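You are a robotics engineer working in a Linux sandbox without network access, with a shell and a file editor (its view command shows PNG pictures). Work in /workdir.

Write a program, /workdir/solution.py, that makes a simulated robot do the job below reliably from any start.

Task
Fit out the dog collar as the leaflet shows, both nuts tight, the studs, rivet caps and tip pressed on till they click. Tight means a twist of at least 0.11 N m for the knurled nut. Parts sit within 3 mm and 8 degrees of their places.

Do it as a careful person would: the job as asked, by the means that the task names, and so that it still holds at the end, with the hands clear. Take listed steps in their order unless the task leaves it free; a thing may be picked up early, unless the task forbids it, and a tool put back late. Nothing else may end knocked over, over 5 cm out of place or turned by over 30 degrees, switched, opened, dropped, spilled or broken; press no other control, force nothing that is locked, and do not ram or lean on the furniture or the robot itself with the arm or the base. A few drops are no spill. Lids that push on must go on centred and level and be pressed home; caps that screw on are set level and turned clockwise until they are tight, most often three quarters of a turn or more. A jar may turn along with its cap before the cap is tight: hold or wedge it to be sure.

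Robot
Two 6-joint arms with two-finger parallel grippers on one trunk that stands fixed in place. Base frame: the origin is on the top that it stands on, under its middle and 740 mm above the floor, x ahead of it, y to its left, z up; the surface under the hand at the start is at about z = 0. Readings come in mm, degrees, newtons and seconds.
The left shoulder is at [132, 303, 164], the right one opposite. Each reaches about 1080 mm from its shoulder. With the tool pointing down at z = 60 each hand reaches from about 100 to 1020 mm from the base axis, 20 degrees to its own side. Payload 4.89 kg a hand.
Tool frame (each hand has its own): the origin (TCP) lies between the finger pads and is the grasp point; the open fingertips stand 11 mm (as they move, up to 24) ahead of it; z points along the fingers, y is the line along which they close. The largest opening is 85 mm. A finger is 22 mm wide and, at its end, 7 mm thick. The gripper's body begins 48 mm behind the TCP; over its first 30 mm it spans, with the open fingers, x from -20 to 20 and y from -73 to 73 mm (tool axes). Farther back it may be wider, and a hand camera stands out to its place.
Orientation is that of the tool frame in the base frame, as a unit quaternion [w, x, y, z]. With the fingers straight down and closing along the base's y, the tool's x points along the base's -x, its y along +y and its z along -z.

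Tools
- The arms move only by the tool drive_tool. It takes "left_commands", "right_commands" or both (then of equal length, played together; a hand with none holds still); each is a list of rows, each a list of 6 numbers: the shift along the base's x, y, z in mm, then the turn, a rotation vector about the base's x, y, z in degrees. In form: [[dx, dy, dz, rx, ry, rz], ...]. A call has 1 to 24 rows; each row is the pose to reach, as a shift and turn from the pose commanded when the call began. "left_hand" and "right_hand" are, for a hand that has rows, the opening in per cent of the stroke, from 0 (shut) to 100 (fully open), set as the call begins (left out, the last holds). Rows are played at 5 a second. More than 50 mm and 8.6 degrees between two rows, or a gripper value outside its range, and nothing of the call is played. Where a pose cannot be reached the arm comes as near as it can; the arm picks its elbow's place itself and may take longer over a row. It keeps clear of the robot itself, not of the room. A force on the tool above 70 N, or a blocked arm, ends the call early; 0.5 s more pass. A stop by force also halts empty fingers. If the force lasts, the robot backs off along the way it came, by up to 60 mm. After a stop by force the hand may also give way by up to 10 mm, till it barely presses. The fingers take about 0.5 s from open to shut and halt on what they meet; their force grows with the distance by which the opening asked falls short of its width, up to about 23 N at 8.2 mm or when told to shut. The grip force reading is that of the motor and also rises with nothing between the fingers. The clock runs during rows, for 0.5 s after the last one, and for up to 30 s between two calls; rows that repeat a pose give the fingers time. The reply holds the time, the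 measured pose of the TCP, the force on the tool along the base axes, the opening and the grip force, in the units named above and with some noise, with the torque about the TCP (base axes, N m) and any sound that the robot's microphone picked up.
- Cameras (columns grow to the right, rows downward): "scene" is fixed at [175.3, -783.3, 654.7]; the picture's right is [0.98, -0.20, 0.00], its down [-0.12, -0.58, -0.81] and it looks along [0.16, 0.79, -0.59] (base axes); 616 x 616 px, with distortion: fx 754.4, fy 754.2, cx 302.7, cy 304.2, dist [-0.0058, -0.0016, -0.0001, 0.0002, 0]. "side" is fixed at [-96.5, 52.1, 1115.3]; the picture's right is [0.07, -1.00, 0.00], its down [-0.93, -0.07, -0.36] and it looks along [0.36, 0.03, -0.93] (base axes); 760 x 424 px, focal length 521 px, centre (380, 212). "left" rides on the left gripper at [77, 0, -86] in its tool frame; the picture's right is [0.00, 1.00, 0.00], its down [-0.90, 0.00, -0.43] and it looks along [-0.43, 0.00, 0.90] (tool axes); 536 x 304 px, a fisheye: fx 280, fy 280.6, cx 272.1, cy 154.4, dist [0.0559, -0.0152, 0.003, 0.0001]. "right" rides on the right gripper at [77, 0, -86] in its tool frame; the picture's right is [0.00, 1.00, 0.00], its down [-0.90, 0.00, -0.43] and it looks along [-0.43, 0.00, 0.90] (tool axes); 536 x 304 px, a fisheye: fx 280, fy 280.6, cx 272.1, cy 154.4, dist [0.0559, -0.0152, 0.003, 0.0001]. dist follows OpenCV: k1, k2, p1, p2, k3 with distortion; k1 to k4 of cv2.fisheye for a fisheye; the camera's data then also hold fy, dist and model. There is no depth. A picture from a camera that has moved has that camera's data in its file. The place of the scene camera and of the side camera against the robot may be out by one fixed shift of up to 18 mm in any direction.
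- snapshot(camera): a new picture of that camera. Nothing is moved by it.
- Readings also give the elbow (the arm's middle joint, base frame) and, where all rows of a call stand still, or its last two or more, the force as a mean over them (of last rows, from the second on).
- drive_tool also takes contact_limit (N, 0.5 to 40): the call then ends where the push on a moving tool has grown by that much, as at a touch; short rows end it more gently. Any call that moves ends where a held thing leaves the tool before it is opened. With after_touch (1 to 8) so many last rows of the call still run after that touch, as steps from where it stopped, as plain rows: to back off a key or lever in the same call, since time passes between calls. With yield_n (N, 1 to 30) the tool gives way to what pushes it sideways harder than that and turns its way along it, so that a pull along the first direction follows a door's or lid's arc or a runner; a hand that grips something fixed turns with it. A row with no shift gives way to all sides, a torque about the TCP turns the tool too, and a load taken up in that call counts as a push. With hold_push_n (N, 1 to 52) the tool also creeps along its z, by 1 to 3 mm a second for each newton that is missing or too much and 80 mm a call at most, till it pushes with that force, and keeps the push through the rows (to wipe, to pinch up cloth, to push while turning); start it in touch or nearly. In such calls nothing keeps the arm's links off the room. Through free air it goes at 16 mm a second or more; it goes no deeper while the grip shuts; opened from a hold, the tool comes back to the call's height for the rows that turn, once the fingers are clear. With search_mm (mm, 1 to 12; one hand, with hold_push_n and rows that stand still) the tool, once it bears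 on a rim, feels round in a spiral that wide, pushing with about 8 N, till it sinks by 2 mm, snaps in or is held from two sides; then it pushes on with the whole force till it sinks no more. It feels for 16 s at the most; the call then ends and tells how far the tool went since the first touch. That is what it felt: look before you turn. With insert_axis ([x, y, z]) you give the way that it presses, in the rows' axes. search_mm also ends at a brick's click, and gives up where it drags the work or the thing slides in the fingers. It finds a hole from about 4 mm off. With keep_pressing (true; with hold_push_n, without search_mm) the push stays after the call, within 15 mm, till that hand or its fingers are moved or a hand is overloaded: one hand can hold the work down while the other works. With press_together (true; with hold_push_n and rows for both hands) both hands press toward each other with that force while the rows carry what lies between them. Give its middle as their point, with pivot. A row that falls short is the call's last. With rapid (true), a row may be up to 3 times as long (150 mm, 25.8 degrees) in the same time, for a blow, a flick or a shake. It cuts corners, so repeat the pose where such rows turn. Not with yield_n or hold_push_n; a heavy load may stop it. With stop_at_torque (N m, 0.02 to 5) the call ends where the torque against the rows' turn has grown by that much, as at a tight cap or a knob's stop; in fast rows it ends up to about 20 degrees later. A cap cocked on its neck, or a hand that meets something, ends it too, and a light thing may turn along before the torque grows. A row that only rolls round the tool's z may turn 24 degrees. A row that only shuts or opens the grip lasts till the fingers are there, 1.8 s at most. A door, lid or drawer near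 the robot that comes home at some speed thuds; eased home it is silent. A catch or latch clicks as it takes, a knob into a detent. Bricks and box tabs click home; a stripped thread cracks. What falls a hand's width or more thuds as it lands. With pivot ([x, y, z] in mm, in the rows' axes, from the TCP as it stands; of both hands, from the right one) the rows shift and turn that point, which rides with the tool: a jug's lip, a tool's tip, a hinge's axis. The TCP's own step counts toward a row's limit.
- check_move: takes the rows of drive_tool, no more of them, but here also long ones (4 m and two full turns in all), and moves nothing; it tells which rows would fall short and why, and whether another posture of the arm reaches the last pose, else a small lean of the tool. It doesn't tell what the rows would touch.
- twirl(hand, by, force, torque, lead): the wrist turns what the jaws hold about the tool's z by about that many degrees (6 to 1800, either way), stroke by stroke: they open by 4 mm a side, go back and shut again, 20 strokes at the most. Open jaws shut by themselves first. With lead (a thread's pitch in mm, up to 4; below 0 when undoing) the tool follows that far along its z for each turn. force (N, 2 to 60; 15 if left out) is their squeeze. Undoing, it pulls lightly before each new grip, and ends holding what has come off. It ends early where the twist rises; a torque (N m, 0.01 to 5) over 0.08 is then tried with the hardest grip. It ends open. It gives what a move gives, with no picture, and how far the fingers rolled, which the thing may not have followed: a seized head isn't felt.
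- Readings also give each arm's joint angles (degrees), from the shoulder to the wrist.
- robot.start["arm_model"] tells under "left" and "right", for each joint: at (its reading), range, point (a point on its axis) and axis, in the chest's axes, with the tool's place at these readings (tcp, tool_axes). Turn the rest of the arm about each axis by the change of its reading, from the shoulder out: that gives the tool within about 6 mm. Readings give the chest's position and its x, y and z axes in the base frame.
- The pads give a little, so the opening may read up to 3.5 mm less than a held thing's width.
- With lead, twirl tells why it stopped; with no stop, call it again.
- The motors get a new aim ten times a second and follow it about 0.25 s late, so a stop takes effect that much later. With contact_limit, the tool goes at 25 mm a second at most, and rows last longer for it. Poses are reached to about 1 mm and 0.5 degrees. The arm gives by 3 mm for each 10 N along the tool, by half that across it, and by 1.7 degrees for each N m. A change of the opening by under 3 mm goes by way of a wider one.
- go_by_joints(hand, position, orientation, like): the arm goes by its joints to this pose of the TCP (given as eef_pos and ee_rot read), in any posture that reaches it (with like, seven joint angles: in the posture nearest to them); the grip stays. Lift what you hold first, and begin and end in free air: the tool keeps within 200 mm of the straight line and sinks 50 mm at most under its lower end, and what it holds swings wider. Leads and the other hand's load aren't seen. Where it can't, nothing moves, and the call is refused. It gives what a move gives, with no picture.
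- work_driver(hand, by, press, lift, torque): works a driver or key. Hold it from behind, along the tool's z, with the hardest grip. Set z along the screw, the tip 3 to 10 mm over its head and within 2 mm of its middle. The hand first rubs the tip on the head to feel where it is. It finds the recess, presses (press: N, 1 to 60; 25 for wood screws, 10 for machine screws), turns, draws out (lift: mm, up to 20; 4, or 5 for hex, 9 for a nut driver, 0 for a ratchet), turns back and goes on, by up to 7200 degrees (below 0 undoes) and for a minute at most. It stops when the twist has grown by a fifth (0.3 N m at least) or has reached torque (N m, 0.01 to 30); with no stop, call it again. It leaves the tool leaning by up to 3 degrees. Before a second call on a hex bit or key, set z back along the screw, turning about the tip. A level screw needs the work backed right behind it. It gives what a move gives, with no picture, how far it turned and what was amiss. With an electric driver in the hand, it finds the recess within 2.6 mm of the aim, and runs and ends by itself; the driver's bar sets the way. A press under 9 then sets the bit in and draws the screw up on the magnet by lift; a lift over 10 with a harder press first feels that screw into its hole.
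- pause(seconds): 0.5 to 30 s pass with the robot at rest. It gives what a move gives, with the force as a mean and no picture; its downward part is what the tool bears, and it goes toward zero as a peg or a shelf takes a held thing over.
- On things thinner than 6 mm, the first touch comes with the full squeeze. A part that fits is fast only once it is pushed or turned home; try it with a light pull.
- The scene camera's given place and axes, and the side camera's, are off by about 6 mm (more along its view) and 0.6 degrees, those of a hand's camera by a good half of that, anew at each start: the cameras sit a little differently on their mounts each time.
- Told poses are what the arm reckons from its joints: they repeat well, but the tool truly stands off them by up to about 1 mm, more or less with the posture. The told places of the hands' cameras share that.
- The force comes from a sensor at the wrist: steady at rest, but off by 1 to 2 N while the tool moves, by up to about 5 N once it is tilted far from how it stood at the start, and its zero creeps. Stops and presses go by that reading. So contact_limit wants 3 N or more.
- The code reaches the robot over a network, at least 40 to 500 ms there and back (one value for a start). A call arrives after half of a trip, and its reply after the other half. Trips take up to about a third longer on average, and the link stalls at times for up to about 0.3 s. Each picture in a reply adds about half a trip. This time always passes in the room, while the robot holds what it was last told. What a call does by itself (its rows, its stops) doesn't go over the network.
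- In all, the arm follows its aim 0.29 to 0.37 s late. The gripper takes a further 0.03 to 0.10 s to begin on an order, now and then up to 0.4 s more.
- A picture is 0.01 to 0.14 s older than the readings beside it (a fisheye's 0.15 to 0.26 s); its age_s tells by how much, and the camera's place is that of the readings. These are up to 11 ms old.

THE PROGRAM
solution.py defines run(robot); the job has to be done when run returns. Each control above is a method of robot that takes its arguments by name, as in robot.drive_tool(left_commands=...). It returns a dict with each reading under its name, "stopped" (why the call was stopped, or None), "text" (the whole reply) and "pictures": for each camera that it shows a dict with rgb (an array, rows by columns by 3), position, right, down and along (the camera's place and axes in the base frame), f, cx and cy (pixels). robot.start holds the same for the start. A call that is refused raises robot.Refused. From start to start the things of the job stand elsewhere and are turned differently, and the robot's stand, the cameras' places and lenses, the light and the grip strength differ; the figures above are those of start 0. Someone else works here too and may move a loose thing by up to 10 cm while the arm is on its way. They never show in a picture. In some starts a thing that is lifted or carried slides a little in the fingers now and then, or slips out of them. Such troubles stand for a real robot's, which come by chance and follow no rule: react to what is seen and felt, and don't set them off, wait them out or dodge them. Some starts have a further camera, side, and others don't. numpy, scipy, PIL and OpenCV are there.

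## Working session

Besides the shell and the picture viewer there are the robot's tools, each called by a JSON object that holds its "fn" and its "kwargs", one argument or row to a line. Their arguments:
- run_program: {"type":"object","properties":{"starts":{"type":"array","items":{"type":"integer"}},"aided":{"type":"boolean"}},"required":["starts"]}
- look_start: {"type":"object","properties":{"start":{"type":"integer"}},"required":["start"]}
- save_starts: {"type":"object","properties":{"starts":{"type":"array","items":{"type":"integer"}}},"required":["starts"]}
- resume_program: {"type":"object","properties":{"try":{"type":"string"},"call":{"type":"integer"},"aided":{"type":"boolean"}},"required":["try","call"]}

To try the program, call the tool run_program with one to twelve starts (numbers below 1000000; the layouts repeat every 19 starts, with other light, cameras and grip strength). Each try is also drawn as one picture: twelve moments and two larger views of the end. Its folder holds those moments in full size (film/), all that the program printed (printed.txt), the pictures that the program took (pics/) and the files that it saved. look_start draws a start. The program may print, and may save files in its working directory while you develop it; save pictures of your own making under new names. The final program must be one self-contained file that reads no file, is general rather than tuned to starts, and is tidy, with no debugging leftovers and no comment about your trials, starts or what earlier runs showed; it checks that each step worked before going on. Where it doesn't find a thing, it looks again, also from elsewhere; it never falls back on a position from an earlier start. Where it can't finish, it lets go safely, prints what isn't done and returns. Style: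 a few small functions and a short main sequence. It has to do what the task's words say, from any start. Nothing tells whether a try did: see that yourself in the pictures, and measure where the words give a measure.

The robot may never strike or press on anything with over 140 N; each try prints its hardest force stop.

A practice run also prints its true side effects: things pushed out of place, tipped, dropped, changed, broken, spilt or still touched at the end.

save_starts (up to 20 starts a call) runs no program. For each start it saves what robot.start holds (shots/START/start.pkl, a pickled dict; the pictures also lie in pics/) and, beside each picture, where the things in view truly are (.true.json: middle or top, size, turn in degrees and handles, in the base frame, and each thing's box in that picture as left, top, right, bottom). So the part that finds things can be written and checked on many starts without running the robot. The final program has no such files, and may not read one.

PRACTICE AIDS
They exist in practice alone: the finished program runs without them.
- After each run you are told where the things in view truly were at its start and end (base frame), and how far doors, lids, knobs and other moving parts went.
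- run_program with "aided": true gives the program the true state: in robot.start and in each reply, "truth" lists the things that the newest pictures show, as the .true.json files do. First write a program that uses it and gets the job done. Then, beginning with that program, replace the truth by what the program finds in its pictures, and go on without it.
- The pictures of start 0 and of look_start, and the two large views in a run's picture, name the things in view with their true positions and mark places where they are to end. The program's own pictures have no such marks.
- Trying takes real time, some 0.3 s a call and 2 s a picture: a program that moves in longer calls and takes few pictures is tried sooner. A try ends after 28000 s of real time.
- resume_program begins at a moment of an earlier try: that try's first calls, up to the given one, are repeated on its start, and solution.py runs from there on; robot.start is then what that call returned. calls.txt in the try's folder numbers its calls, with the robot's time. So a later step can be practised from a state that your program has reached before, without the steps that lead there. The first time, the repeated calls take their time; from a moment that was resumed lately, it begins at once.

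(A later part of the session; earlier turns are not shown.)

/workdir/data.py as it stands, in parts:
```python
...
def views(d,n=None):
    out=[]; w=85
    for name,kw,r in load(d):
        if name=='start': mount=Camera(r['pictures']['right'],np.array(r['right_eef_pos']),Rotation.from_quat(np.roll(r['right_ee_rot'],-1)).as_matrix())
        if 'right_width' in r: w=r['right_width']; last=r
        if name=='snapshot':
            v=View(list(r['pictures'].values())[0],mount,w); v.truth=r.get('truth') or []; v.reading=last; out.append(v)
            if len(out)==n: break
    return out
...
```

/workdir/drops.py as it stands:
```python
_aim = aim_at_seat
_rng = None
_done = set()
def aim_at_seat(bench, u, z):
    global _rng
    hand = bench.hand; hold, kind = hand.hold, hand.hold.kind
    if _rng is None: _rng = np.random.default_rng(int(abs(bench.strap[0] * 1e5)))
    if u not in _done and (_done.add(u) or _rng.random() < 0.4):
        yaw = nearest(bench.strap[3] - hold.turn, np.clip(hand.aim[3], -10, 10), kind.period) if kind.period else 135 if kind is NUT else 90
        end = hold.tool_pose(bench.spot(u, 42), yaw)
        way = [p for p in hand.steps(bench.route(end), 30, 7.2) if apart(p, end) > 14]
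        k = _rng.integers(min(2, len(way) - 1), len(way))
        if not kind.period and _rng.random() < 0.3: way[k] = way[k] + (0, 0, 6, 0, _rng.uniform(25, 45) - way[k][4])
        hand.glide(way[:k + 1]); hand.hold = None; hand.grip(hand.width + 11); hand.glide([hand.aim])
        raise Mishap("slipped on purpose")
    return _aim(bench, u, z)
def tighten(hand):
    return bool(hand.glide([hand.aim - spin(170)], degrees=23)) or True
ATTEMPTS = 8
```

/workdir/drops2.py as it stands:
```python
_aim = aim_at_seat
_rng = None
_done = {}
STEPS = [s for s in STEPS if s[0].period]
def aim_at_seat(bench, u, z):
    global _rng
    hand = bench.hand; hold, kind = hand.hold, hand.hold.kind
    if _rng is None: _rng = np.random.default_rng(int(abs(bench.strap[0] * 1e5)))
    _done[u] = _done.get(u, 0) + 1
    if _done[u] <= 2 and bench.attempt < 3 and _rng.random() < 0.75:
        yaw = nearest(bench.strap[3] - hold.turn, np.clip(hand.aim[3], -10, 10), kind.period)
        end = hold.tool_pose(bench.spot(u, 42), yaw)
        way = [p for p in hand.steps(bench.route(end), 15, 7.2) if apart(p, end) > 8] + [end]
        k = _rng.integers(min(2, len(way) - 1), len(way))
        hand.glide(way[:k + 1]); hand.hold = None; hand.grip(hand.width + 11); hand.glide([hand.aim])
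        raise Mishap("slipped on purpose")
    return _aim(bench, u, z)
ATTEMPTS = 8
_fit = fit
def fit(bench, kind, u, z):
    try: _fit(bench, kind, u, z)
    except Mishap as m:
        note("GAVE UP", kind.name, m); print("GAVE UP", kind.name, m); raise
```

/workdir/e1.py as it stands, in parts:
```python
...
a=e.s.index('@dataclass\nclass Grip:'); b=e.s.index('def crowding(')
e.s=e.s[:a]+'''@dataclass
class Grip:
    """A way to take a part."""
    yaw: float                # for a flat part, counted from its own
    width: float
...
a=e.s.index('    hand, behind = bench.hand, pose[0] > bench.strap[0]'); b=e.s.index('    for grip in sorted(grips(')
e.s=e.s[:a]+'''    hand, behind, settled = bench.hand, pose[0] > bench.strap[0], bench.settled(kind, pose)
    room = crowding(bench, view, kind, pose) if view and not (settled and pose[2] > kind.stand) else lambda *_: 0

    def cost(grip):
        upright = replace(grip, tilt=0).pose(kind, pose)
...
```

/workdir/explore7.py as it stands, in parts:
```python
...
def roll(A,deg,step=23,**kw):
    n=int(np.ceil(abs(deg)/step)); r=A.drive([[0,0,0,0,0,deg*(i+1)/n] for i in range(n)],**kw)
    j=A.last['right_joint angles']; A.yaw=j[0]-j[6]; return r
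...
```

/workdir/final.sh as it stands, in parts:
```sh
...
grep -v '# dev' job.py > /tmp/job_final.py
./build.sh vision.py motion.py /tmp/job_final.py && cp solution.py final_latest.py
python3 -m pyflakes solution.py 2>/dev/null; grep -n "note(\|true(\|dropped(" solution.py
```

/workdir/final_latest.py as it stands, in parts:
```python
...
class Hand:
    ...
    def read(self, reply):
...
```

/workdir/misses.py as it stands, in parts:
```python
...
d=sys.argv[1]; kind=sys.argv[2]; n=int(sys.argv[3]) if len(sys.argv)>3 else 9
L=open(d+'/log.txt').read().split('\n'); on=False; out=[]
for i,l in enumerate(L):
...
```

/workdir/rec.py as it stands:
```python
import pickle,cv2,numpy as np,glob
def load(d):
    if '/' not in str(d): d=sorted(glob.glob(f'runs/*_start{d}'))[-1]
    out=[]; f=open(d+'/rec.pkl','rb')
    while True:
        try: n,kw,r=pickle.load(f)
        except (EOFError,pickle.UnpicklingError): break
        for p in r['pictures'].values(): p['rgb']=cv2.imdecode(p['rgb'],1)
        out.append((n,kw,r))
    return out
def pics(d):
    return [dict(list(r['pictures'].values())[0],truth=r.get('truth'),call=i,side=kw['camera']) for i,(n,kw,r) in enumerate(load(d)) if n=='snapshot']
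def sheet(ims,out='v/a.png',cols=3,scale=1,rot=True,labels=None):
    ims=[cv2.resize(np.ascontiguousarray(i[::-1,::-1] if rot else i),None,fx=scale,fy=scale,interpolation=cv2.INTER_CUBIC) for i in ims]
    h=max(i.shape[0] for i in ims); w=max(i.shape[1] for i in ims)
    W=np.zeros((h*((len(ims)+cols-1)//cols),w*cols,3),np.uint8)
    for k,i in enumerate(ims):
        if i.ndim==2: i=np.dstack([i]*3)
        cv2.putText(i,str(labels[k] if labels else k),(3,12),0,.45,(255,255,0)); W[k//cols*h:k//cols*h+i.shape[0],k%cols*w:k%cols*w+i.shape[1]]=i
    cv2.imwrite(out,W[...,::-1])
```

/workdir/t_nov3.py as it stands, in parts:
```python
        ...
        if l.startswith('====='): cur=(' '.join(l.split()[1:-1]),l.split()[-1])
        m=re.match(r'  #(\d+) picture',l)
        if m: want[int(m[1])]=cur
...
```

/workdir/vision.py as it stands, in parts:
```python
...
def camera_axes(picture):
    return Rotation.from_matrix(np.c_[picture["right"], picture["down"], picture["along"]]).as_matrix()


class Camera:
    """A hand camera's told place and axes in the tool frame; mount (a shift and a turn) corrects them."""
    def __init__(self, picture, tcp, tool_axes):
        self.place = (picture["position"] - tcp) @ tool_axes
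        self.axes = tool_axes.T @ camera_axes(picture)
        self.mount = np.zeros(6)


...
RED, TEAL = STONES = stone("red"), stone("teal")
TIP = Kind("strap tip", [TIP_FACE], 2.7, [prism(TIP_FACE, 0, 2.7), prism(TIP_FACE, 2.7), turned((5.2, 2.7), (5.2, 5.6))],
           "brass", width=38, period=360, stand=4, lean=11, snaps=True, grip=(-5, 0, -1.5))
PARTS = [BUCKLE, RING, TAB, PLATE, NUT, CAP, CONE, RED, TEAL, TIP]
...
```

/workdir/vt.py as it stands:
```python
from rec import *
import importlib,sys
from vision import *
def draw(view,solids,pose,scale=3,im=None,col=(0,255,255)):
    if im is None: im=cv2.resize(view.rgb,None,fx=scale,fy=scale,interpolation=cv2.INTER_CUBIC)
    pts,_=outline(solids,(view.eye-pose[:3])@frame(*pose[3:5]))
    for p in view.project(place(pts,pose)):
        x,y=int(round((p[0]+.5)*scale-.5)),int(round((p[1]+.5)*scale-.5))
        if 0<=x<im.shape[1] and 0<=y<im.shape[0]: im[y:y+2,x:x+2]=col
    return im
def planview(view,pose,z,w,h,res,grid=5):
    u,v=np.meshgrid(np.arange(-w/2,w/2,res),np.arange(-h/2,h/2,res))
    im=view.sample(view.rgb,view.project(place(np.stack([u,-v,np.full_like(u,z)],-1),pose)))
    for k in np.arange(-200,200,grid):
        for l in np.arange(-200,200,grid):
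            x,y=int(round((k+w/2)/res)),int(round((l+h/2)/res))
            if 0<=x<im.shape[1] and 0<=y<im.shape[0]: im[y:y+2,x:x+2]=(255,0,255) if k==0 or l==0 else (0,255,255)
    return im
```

View /workdir/v/a.png

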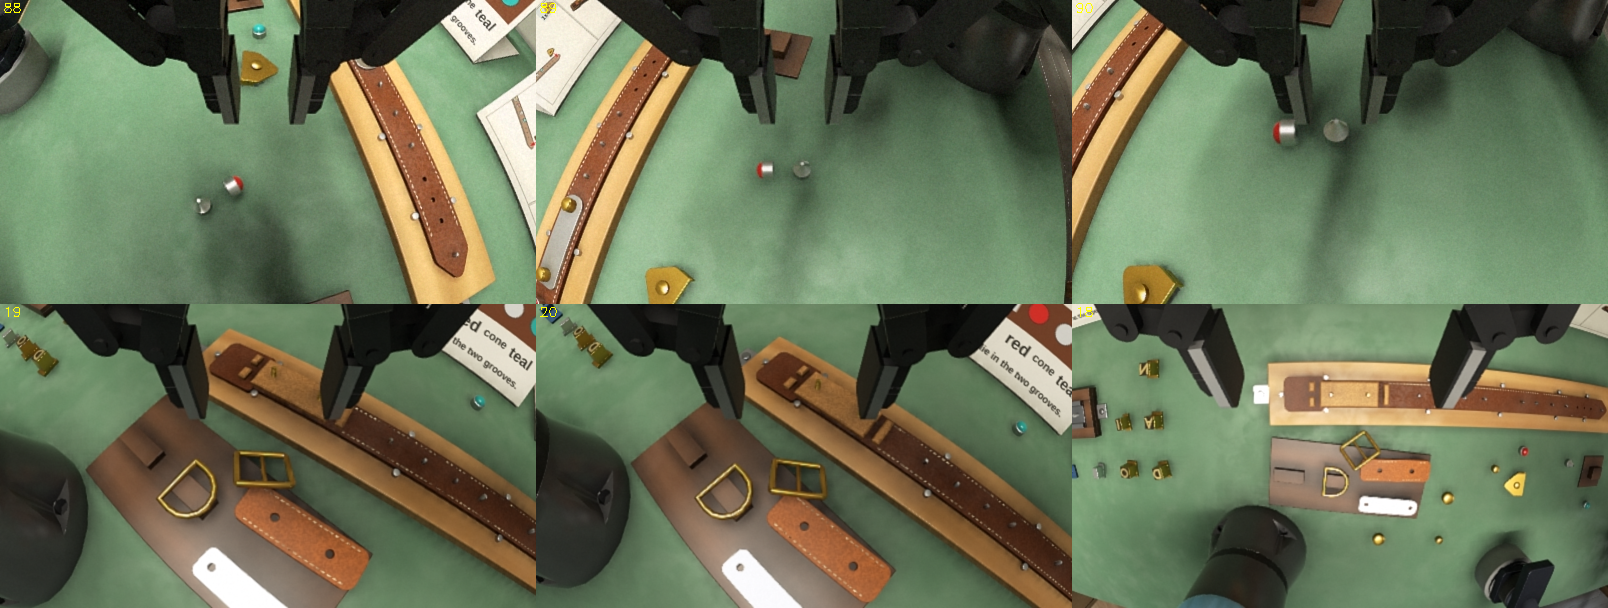

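```bash
cd /workdir
cat data.py; cat > mkpairs.py <<'E'
import glob,pickle,re,sys,numpy as np,cv2
from rec import load
exec(open('vision.py').read())
out=[]
NAMES={k.name for k in PARTS if k.period}
for d in sorted(glob.glob('runs/02[4-8]_*')+glob.glob('runs/03[0134]_*')+glob.glob('runs/03[5-9]_*')):
    try: L=open(d+'/log.txt').read().split('\n')
    except: continue
    c=[l for l in L if l.startswith('CALIB')]
    if not c or not any('slipped' in l for l in L): continue
    mount=np.array(eval(c[-1][c[-1].rindex('['):])); strap=np.array(eval(c[-1][6:c[-1].index(']')+1]))
    step={};cur=None;lost=False
    for l in L:
        if l.startswith('====='):
            new=l[6:].rsplit(' ',1)[0]
            if new!=cur: lost=False
            cur=new
        if 'slipped' in l: lost=True
        m=re.match(r'  #(\d+) picture',l)
        if m and lost and cur in NAMES: step[int(m.group(1))]=cur
    if not step: continue
    f=open(d+'/rec.pkl','rb'); i=0; groups={}
    while True:
        try: n,kw,r=pickle.load(f)
        except Exception: break
        if i==0:
            p=r['pictures']['right']; ax=Rotation.from_quat(np.roll(r['right_ee_rot'],-1)).as_matrix(); cam=Camera(p,np.array(r['right_eef_pos']),ax); cam.mount[:]=mount
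        if 'right_width' in r: w=r['right_width']
        if i in step and n=='snapshot' and r.get('truth'):
            p=r['pictures']['right']; t=[t for t in r['truth'] if t['name']==step[i]]
            if t and 185<p['position'][2]<250:
                t=t[0]; ax=camera_axes(p)@cam.axes.T; tcp=np.array(p['position'])-ax@cam.place
                if np.hypot(*(tcp[:2]-t['centre'][:2]))<45 and t['centre'][2]<40:
                    groups.setdefault((t['name'],*np.round(np.array(t['centre'])/2.5),round(t['tilt']/3)),[]).append(dict(pic=p,w=w,t=t,call=i))
        i+=1
    for g in groups.values():
        best=max(((np.linalg.norm(np.subtract(a['pic']['position'],b['pic']['position'])),k,j) for k,a in enumerate(g) for j,b in enumerate(g) if k<=j))
        out.append(dict(run=d[5:],cam=(cam.place,cam.axes,mount),strap=strap,base=best[0],views=[g[best[1]],g[best[2]]],t=g[0]['t']))
pickle.dump(out,open('pairs.pkl','wb'))
from collections import Counter
print(len(out),Counter((o['t']['name'],'lean' if 4<o['t']['tilt']<90 and not(o['t']['name']=='strap tip' and o['t']['tilt']==11) else 'flip' if o['t']['tilt']>90 else 'flat',o['base']>60) for o in out))
E
python3 mkpairs.py
```

```text
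from vt import *
import time,re,os
np.set_printoptions(precision=2,suppress=True,linewidth=170)
RUN={int(d.split('start')[1]):d for d in glob.glob('runs/01[345]_start*')}
def views(d,n=None):
    out=[]; w=85
    for name,kw,r in load(d):
        if name=='start': mount=Camera(r['pictures']['right'],np.array(r['right_eef_pos']),Rotation.from_quat(np.roll(r['right_ee_rot'],-1)).as_matrix())
        if 'right_width' in r: w=r['right_width']; last=r
        if name=='snapshot':
            v=View(list(r['pictures'].values())[0],mount,w); v.truth=r.get('truth') or []; v.reading=last; out.append(v)
            if len(out)==n: break
    return out
def strap_truth(V):
    t=[t for v in V for t in v.truth if t['name']=='collar strap'][0]; return np.array([t['centre'][0],t['centre'][1]+2,0,t['yaw'],0.])
465 Counter({('name plate', 'flat', np.False_): 47, ('strap tip', 'flat', np.False_): 47, ('cover tab', 'flat', np.False_): 46, ('buckle', 'flat', np.False_): 45, ('lead ring', 'flat', np.False_): 42, ('buckle', 'lean', np.False_): 39, ('cover tab', 'lean', np.False_): 38, ('name plate', 'lean', np.False_): 35, ('strap tip', 'flip', np.False_): 23, ('strap tip', 'lean', np.False_): 19, ('lead ring', 'lean', np.False_): 18, ('cover tab', 'flip', np.False_): 10, ('buckle', 'flat', np.True_): 9, ('lead ring', 'lean', np.True_): 8, ('buckle', 'lean', np.True_): 8, ('lead ring', 'flat', np.True_): 7, ('strap tip', 'lean', np.True_): 5, ('name plate', 'flip', np.False_): 5, ('strap tip', 'flip', np.True_): 4, ('strap tip', 'flat', np.True_): 2, ('cover tab', 'flat', np.True_): 2, ('name plate', 'lean', np.True_): 2, ('name plate', 'flat', np.True_): 2, ('cover tab', 'lean', np.True_): 1, ('cover tab', 'flip', np.True_): 1})
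```

```bash
cd /workdir && wc -l vision.py motion.py job.py debug.py drops.py drops2.py && cat final.sh build.sh
```

```text
  386 vision.py
  106 motion.py
  697 job.py
   44 debug.py
   19 drops.py
   23 drops2.py
 1275 total
#!/bin/sh
# final build: no dev lines
cd /workdir
grep -v '# dev' job.py > /tmp/job_final.py
./build.sh vision.py motion.py /tmp/job_final.py && cp solution.py final_latest.py
python3 -m pyflakes solution.py 2>/dev/null; grep -n "note(\|true(\|dropped(" solution.py
#!/bin/sh
# usage: build.sh parts...  -> solution.py
for f in "$@"; do cat $f; echo; echo; done | cat -s | python3 -c "
import sys,re
s=sys.stdin.read()
s=re.sub(r'\n\n(?=(def |class |@dataclass))', '\n\n\n', s)
open('/workdir/solution.py','w').write(s.rstrip()+'\n')"
python3 -m py_compile /workdir/solution.py && wc -l /workdir/solution.py
```

```bash
cd /workdir && cat vision.py
```

```text
from contextlib import suppress
from dataclasses import dataclass, replace
from itertools import islice, product

import cv2
import numpy as np
from scipy import fft
from scipy.spatial.transform import Rotation


def frame(yaw, pitch=0.0):
    return Rotation.from_euler("ZY", [yaw, pitch], degrees=True).as_matrix()


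def nearest(angle, other, period=360):
    """The angle, changed by whole periods to lie nearest to the other one."""
    return other + (angle - other + period / 2) % period - period / 2


def circle(radius, x=0.0, y=0.0):
    angles = np.linspace(0, 2 * np.pi, 24, endpoint=False)
    return np.c_[x + radius * np.cos(angles), y + radius * np.sin(angles)]


def oblong(x0, x1, half, corner=0.0):
    return np.vstack([circle(corner, x, y) for x in (x0 + corner, x1 - corner) for y in (corner - half, half - corner)])


def mirrored(*points):
    return np.vstack([points, np.multiply(points, (1, -1))])


def prism(outline, *heights):
    return np.vstack([np.c_[outline, np.full(len(outline), z)] for z in heights])


def turned(*profile):
    return np.vstack([prism(circle(radius), z) for radius, z in profile])


STRAP = [prism(oblong(-284.5, 289.5, 40), 0, 12),
         prism(mirrored((-213, 17), (250, 17), (267.5, 3)), 12, 17),
         prism(oblong(-264, -212.5, 22, 8), 12, 17),
         prism(oblong(-218.7, -147.3, 15), 17, 21.5),
         prism(oblong(-140.7, -134.3, 13), 17, 21.5),
         *[prism(circle(2.7, u, v), 12, 16.5) for u in (-211.5, -80, 30, 140, 210) for v in (-20.5, 20.5)],
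         *[prism(circle(1.9, u), 17) for u in (185, 203, 221)],
         *[prism(circle(1.6, u), 17, 22) for u in (-95, -63, -31, 91, 123, 155, 250)],
         *[prism(circle(1.6, u), 17, 25) for u in (-2, 62)],
         *[prism(circle(2, u), 21.5, 32) for u in (-205, -161)]]


def finger_length(width):
    """How far the fingertips stand ahead of the TCP at this opening."""
    return np.sqrt(57 ** 2 - (width / 2 - 6) ** 2) - 32.8


def place(points, pose):
    return points @ frame(*pose[3:5]).T + pose[:3]


def hull(points):
    return cv2.convexHull(points.astype(np.float32), returnPoints=False)[:, 0]


def outline(solids, eye):
    """Points and tangents along the edges of convex solids as seen from the eye; later solids hide earlier ones."""
    def flat(points):
        return (points - eye)[:, :2] / (eye[2] - points[:, 2:])

    points, tangents = np.zeros((0, 3)), np.zeros((0, 3))
    for solid in solids:
        corners = solid[hull(flat(solid))]
        sides = np.roll(corners, -1, 0) - corners
        lengths = np.linalg.norm(sides, axis=1)
        rim = flat(corners)
        along, offsets = np.roll(rim, -1, 0) - rim, flat(points)[:, None] - rim
        shown = (along[:, 0] * offsets[..., 1] < along[:, 1] * offsets[..., 0]).any(1)
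        ends = np.cumsum(lengths)
        marks = np.arange(0.3, ends[-1], np.sqrt(ends[-1]) / 6)
        side = np.searchsorted(ends, marks)
        unit = sides[side] / lengths[side, None]
        points = np.vstack([points[shown], corners[side] + unit * (marks - ends[side] + lengths[side])[:, None]])
        tangents = np.vstack([tangents[shown], unit])
    return points, tangents


def camera_axes(picture):
    return Rotation.from_matrix(np.c_[picture["right"], picture["down"], picture["along"]]).as_matrix()


class Camera:
    """A hand camera's told place and axes in the tool frame; mount (a shift and a turn) corrects them."""

    def __init__(self, picture, tcp, tool_axes):
        self.place = (picture["position"] - tcp) @ tool_axes
        self.axes = tool_axes.T @ camera_axes(picture)
        self.mount = np.zeros(6)


class View:
    """A hand camera's picture with its fisheye geometry and the parts of it that the fingers leave free."""

    def __init__(self, picture, camera, width):
        self.rgb, self.mount = picture["rgb"], camera.mount
        self.told_eye, self.told_axes = np.array(picture["position"], float), camera_axes(picture)
        self.focal = np.array([picture["f"], picture["fy"]])
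        self.middle = np.array([picture["cx"], picture["cy"]])
        self.lens = np.r_[np.array(picture["dist"])[3::-1], 1]
        self.materials = materials(self.rgb)
        self.free = np.ones(self.rgb.shape[:2], np.uint8)
        self.tool_axes = self.told_axes @ camera.axes.T
        self.tcp = self.told_eye - self.tool_axes @ camera.place
        for side in (1, -1):
            finger = [(x, side * (width / 2 + y), finger_length(width) - back)
                      for x in (-12, 12) for y, back in ((0, 0), (8, 0), (18, 30), (0, 36), (45, 42), (55, 70), (0, 70))]
            self.hide(np.array(finger) @ self.tool_axes.T + self.tcp)

    def hide(self, solid):
        pixels = self.project(solid)
        cv2.fillConvexPoly(self.free, np.int32(pixels[hull(pixels)]), 0)

    @property
    def eye(self):
        return self.told_eye + self.told_axes @ self.mount[:3]

    @property
    def focus(self):
        """Where the camera's axis meets the table."""
        return self.eye - self.told_axes[:, 2] * self.eye[2] / self.told_axes[2, 2]

    def project(self, points, mount=None):
        mount = self.mount if mount is None else mount
        local = ((points - self.told_eye) @ self.told_axes - mount[:3]) @ Rotation.from_rotvec(mount[3:], degrees=True).as_matrix()
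        off_axis = np.hypot(local[..., 0], local[..., 1]) + 1e-9
        angle = np.arctan2(off_axis, local[..., 2])
        scale = angle * np.polyval(self.lens, np.minimum(angle, 1.5) ** 2) / off_axis
        return local[..., :2] * scale[..., None] * self.focal + self.middle

    def sample(self, image, pixels):
        return cv2.remap(image, pixels.astype(np.float32), None, cv2.INTER_CUBIC)

    def keep_changes(self, earlier):
        """Leave only what has changed since an earlier view from nearly the same place."""
        pixels = np.indices(self.free.shape[::-1]).T
        slant = (pixels - self.middle) / self.focal
        angle = np.linalg.norm(slant, axis=2, keepdims=True)
        points = self.eye + 400 * np.dstack([slant * np.sinc(angle / np.pi), np.cos(angle)]) @ self.told_axes.T
        now = shades(self.rgb)
        before = self.sample(shades(earlier.rgb), pixels + earlier.project(points) - self.project(points))
        before += np.median(now - before, (0, 1))
        step = now - np.clip(now, cv2.erode(before, None), cv2.dilate(before, None))
        changed = ramp(np.linalg.norm(step, axis=2), 0.04, 0.1)
        changed *= cv2.erode(self.free, np.ones((9, 9)))
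        self.free &= cv2.dilate(np.uint8(cv2.erode(changed, np.ones((2, 2))) > 0.5), np.ones((25, 25)))
        table = self.materials["table"]
        self.materials = {name: np.maximum(like, 0.4 * (1 - table)) * changed for name, like in self.materials.items()}
        self.materials["table"] = np.maximum(table, 1 - changed)

    def edges(self, solids, pose, reach):
        """For the solids' visible outline: its points, the nearest edge in the picture, normals and weights."""
        points, tangents = outline(solids, (self.eye - pose[:3]) @ frame(*pose[3:5]))
        pixels = self.project(place(points, pose))
        along = self.project(place(points + 0.1 * tangents, pose)) - pixels
        along /= np.linalg.norm(along, axis=1, keepdims=True)
        normals = along[:, ::-1] * (1, -1)
        shown = self.sample(self.free, pixels[:, None] + normals[:, None] * [[-3], [3]]).min(1) > 0
        across = np.arange(-reach - 1.5, reach + 1.6, 0.5)
        lines = pixels[:, None] + normals[:, None] * across[:, None]
        profiles = sum(self.sample(self.rgb.astype(np.float32), lines + k * along[:, None]) for k in (-1, 0, 1)) / 3
        brightness = profiles.mean((1, 2))
        steps = np.log((profiles[:, 4:] + 70) / (profiles[:, :-4] + 70)) * (brightness + 70)[:, None, None]
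        slope = np.linalg.norm(steps - 0.5 * steps.mean(2, keepdims=True), axis=2)
        peaks = (slope[:, 1:-1] >= slope[:, :-2]) & (slope[:, 1:-1] > slope[:, 2:])
        best = np.argmax(np.sqrt(slope[:, 1:-1]) * peaks * np.exp(-0.5 * (across[3:-3] / reach) ** 2), axis=1)
        before, top, after = (slope[np.arange(len(best)), best + k] for k in range(3))
        offsets = across[best + 3] + 0.25 * np.clip((after - before) / (2 * top - before - after + 1e-6), -1, 1)
        weights = peaks.any(1) * top ** 2 / (top ** 2 + 30 + 0.5 * brightness)
        return points[shown], (pixels + normals * offsets[:, None])[shown], normals[shown], weights[shown]


def align(views, solids, pose, spread, reaches=(3, 2, 1.5), mount_spread=(0,) * 6):
    """Fit a pose (x, y, z, yaw, pitch), and the camera mount if it may vary, to the edges in the views.

    Returns the pose and the share of the outline that lies on clear edges."""
    spread = np.r_[spread, mount_spread]
    free = np.flatnonzero(spread)
    first = np.r_[pose, views[0].mount]
    values = first.copy()
    for reach in reaches:
        found = [view.edges(solids, values[:5], reach) for view in views]

        def misses(trial):
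            return np.concatenate([((view.project(place(points, trial), trial[5:]) - pixels) * normals).sum(1)
                                   for view, (points, pixels, normals, _) in zip(views, found)])

        miss, clear = misses(values), np.concatenate([edges[3] for edges in found])
        slopes = np.array([(misses(values + 0.01 * np.eye(11)[k]) - miss) / 0.01 for k in free]).T
        step = np.zeros(len(free))
        for softness in reach * np.array([2, 1, 0.5, 0.3, 0.3, 0.3]):
            weighted = slopes.T * clear / (1 + ((miss + slopes @ step) / softness) ** 2) ** 2
            step = np.linalg.solve(weighted @ slopes + np.diag(spread[free] ** -2.0),
                                   (first - values)[free] / spread[free] ** 2 - weighted @ miss)
        values[free] += step
        views[0].mount[:] = values[5:]
    return values[:5], np.sum(clear * (np.abs(miss + slopes @ step) < 0.9)) / max(len(clear), 20)


@dataclass(eq=False)
class Kind:
    """A kind of part. Its origin is the middle of its underside (of the tip: under its dome), x runs along it."""
    name: str
    face: list            # outlines seen from above, holes included
    level: float          # their height over the origin
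    solids: list          # convex solids whose edges show close up
    colour: str
    width: float = 0.0    # between the fingers
    period: float = 0.0   # turn after which it looks the same; 0 if round
    floor: float = 0.0    # height of what it usually lies on
    stand: float = 0.0    # height of its origin over that
    lean: float = 0.0     # its pitch as it lies loose
    snaps: bool = False
    least: float = 0.28   # lowest score that a sighting of it may have
    grip: tuple = (0.0, 0.0, 2.0)  # where the fingertips go

    @property
    def radius(self):
        return np.linalg.norm(self.face[0], axis=1).max()


def flat_kind(name, face, level, colour, **more):
    return Kind(name, face, level, [prism(outline, level) for outline in face], colour, **more)


def stone(colour):
    dome = turned(*[(6.1 * np.cos(a), 7.8 + 5.0 * np.sin(a)) for a in np.linspace(0, 1.5, 6)])
    return Kind(colour + " stud", [circle(6.1)], 9.5, [turned((7.3, 0), (7.3, 7.4)), dome], colour, 14.6, snaps=True)


def d_shape(radius, back):
    arc = [(-4.5 + radius * np.sin(a), radius * np.cos(a)) for a in np.radians(np.arange(0, 91, 18))]
    return mirrored((back, radius), *arc)


TIP_FACE = mirrored((-14, 19), (1.7, 19), (20.2, 4), (21.6, 0.5))
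JIG = Kind("strap", [mirrored((-264, 17), (250, 17), (267.5, 3)), oblong(-218.7, -147.3, 15)], 3, STRAP, "leather", period=360)
BUCKLE = flat_kind("buckle", [oblong(-19.3, 19.3, 21.8, 4), *[oblong(-15, 15, 8.2) + (0, y) for y in (-9.3, 9.3)]], 2.5, "wire",
                   width=44, period=180, floor=13, grip=(0, 0, -1.8))
RING = flat_kind("lead ring", [d_shape(21.8, -17.3), d_shape(17.6, -13.1)], 2.5, "wire",
                 width=44, period=360, floor=13, grip=(-6, 0, -3))
TAB = flat_kind("cover tab", [oblong(-48, 48, 15.5, 6), circle(3, -22), circle(3, 22)], 5, "leather",
                width=31, period=180, floor=13, grip=(0, 0, -1))
PLATE = flat_kind("name plate", [oblong(-42, 42, 12, 7), circle(2.8, -32), circle(2.8, 32)], 3, "bright",
                  width=24, period=180, floor=13, grip=(0, 0, -0.8))
NUT = Kind("knurled nut", [circle(9)], 8, [turned((9, 0), (9, 8), (5.7, 9.3)), turned((9, 8))], "brass", 18)
CAP = Kind("rivet cap", [circle(6)], 7, [turned((5.9, 0), (5.9, 7.2), (4.2, 9.1)), turned((5.9, 7.2))], "brass", 12, snaps=True)
CONE = Kind("cone stud", [circle(7)], 8, [turned((7, 0), (7, 7.3)), turned((7, 7.3), (1, 18))], "steel", 14, snaps=True, least=0.2)
RED, TEAL = STONES = stone("red"), stone("teal")
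TIP = Kind("strap tip", [TIP_FACE], 2.7, [prism(TIP_FACE, 0, 2.7), prism(TIP_FACE, 2.7), turned((5.2, 2.7), (5.2, 5.6))],
           "brass", width=38, period=360, stand=4, lean=11, snaps=True, grip=(-5, 0, -1.5))


PARTS = [BUCKLE, RING, TAB, PLATE, NUT, CAP, CONE, RED, TEAL, TIP]


def ramp(value, zero, one):
    return np.clip((value - zero) / (one - zero), 0, 1)


def standing_out(image, size):
    """By how much things narrower than this many pixels rise over their surroundings."""
    return cv2.morphologyEx(cv2.GaussianBlur(image, (0, 0), 0.7), cv2.MORPH_TOPHAT, np.ones((size, size)))


def materials(rgb):
    """How much each pixel looks like the table and like each material, from 0 to 1."""
    light = np.log(cv2.GaussianBlur(rgb.astype(np.float32), (0, 0), 0.6) + 4)
    warm, cool = light[..., 0] - light[..., 1], light[..., 2] - light[..., 1]
    green = (warm < -0.08) & (cool < -0.08)
    if green.sum() > 1000:
        warm, cool = warm - np.median(warm[green]) - 0.22, cool - np.median(cool[green]) - 0.25
    teal = ramp(warm, -0.35, -0.7) * ramp(cool, -0.3, -0.15)
    return {"table": ramp(warm, -0.02, -0.1) * (1 - teal), "teal": teal, "red": ramp(warm, 0.4, 0.9),
            "brass": ramp(warm - cool, 0.3, 0.6) * ramp(warm, -0.1, 0) * ramp(warm, 0.6, 0.4),
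            "wire": ramp(standing_out(light[..., 1] - 2 * cool, 11), 0.1, 0.35),
            "bright": ramp(standing_out(light.min(2), 61), 0.3, 0.7) * ramp(np.hypot(warm, cool), 0.4, 0.25),
            "leather": ramp(warm, 0.2, 0.38),
            "steel": ramp(np.hypot(warm, cool), 0.3, 0.12)}


def shades(rgb):
    """The picture on a log scale, with brightness counting less than colour."""
    light = np.log(cv2.GaussianBlur(rgb.astype(np.float32), (0, 0), 0.8) + 25)
    return light - 0.5 * light.mean(2, keepdims=True)


def edge_field(rgb):
    """Direction of the edges as a doubled angle, with a length near 1 where an edge is clear."""
    light = shades(rgb)
    dx, dy = cv2.Sobel(light, -1, 1, 0) / 8, cv2.Sobel(light, -1, 0, 1) / 8
    return np.array([dx * dx - dy * dy, 2 * dx * dy]).sum(3) / ((dx * dx + dy * dy).sum(2) + 0.02 ** 2)


def stencil(kind, yaw, scale):
    """The kind's face, the band round it and its edge field, as drawn in a plan."""
    half = int((kind.radius + 8) / scale)
    fine = np.zeros((8 * half + 4,) * 2, np.uint8)
    shapes = [outline[hull(outline)] @ frame(yaw)[:2, :2].T for outline in kind.face]
    cv2.fillPoly(fine, [np.int32(16 * (4 * shape / scale + 4 * half + 1.5)) for shape in shapes], 255, shift=4)
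    away = cv2.distanceTransform(255 - fine, cv2.DIST_L2, 3) * scale / 4
    face, band = (cv2.resize(np.float32(part), None, fx=0.25, fy=0.25, interpolation=cv2.INTER_AREA)
                  for part in (fine > 0, (away > 3) & (away < 7)))
    dx, dy = cv2.Sobel(face, -1, 1, 0), cv2.Sobel(face, -1, 0, 1)
    strength = (dx * dx + dy * dy).sum()
    return np.array([face / face.sum(), band / band.sum(), (dx * dx - dy * dy) / strength, 2 * dx * dy / strength])


def evidence(view, kind, places, rest):
    """Plans of what speaks for the kind, in the order of its stencil."""
    pixels = view.project(np.dstack([places, np.full(places.shape[:2], rest + kind.level)]))
    shown = cv2.erode(view.sample(view.free, pixels), np.ones((5, 5)))
    inner, table = (view.sample(view.materials[name], pixels) for name in (kind.colour, "table"))
    outer = table if rest == kind.stand else (1 - inner) * (1 - 0.5 * table)
    return np.float32([inner, outer, *edge_field(view.sample(view.rgb, pixels))]) * shown


def sightings(views, middles, reach, kind, rest, count=4, yaws=None):
    """Each view's likeliest (score, pose) pairs for a part of this kind that rests at this height near a middle."""
    scale = max((views[0].eye[2] - rest - kind.level) / 280, kind.radius / 70)
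    size = fft.next_fast_len(int(2 * (reach + kind.radius + 8) / scale), True)
    offsets = (np.indices((size, size)).T - size / 2) * scale
    spectra = [fft.rfft2(evidence(view, kind, middle[:2] + offsets, rest)) for view, middle in zip(views, middles)]
    best, best_yaw = np.zeros((2, len(views), size, size), np.float32)
    for yaw in yaws or np.arange(0, kind.period or 1, np.degrees(2.5 * scale / kind.radius)):
        pattern = stencil(kind, yaw, scale)
        wanted = fft.rfft2(pattern, (size, size)).conj()
        for spectrum, scores, turns in zip(spectra, best, best_yaw):
            products = spectrum * wanted
            products[2] += products[3]
            inner, outer, match = fft.irfft2(products[:3], (size, size))
            score = (np.maximum(match, 0) + 0.2) * (inner + 0.2) * outer / 1.44
            turns[score > scores] = yaw
            np.maximum(scores, score, out=scores)
    half, found = len(pattern[0]) // 2, []
    for scores, turns, middle in zip(best[:, :-2 * half, :-2 * half], best_yaw, middles):
        places = middle[:2] + offsets[half:-half, half:-half]
        for _ in range(count):
            peak = np.unravel_index(scores.argmax(), scores.shape)
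            found.append((scores[peak], np.r_[places[peak], rest, turns[peak], kind.lean]))
            scores[np.linalg.norm(places - places[peak], axis=2) < 14] = 0
    return sorted(found, key=lambda sighting: -sighting[0])


def tipped(kind, tilt, underside):
    """A round kind's solids as it lies tipped over toward x; seen from its underside it shows its socket."""
    solids = kind.solids[::-1] + [turned((kind.width / 2, 0)), turned((2.4, 0))] if underside else kind.solids
    solids = [(solid - (0, 0, 3.7)) @ frame(0, tilt).T for solid in solids]
    return [solid - (0, 0, np.vstack(solids)[:, 2].min()) for solid in solids]


def likeness(view, kind, solids, underside):
    """How well the picture's colours suit a round part's solids, and how dark its socket is if that shows."""
    painted = np.zeros(view.free.shape, np.float32)
    for number, solid in enumerate(solids):
        pixels, is_top = view.project(solid), number == (0 if underside else 1)
        cv2.fillConvexPoly(painted, np.int32(16 * pixels[hull(pixels)]), float(is_top or kind not in STONES), shift=4)
    column, row = np.int32(view.project(np.vstack(solids).mean(0)))
    window = np.s_[max(row - 35, 0):row + 35, max(column - 35, 0):column + 35]
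    both = np.array([painted[window], view.materials[kind.colour][window]])
    overlap = (both.min(0).sum() + 10) / (both.max(0).sum() + 20)
    middle = solids[-1].mean(0)
    socket, rim = (np.median(view.sample(view.rgb, view.project(middle + size * (solids[-1] - middle))[None]).sum(2)) + 20
                   for size in (0.5, 1.7))
    return 0.4 * overlap + 0.3 * underside * np.clip(np.log(rim / socket), -0.3, 0.6)


def postures(view, kind, guess, tilts):
    """Yield (score, share of clear outline, pose) for ways that a round part may lie; the pitch is its tilt."""
    for tilt, shift in product(tilts, (0, 3, -3, -6)):
        for yaw in range(0, 360, 30 if tilt % 180 else 360):
            underside = (view.eye - guess[:3]) @ frame(yaw, tilt)[:, 2] < 0
            solids = tipped(kind, tilt, underside)
            start = np.r_[guess[:2] + shift * view.tool_axes[:2, 0], guess[2], yaw, 0]
            pose, share = align([view], solids, start, [2.5, 2.5, 0, 15 * bool(tilt % 180), 0], (4, 3, 2, 1.5))
            score = share + likeness(view, kind, [place(solid, pose) for solid in solids], underside)
            yield score - 0.04 * bool(tilt), share, np.r_[pose[:4], tilt]
```

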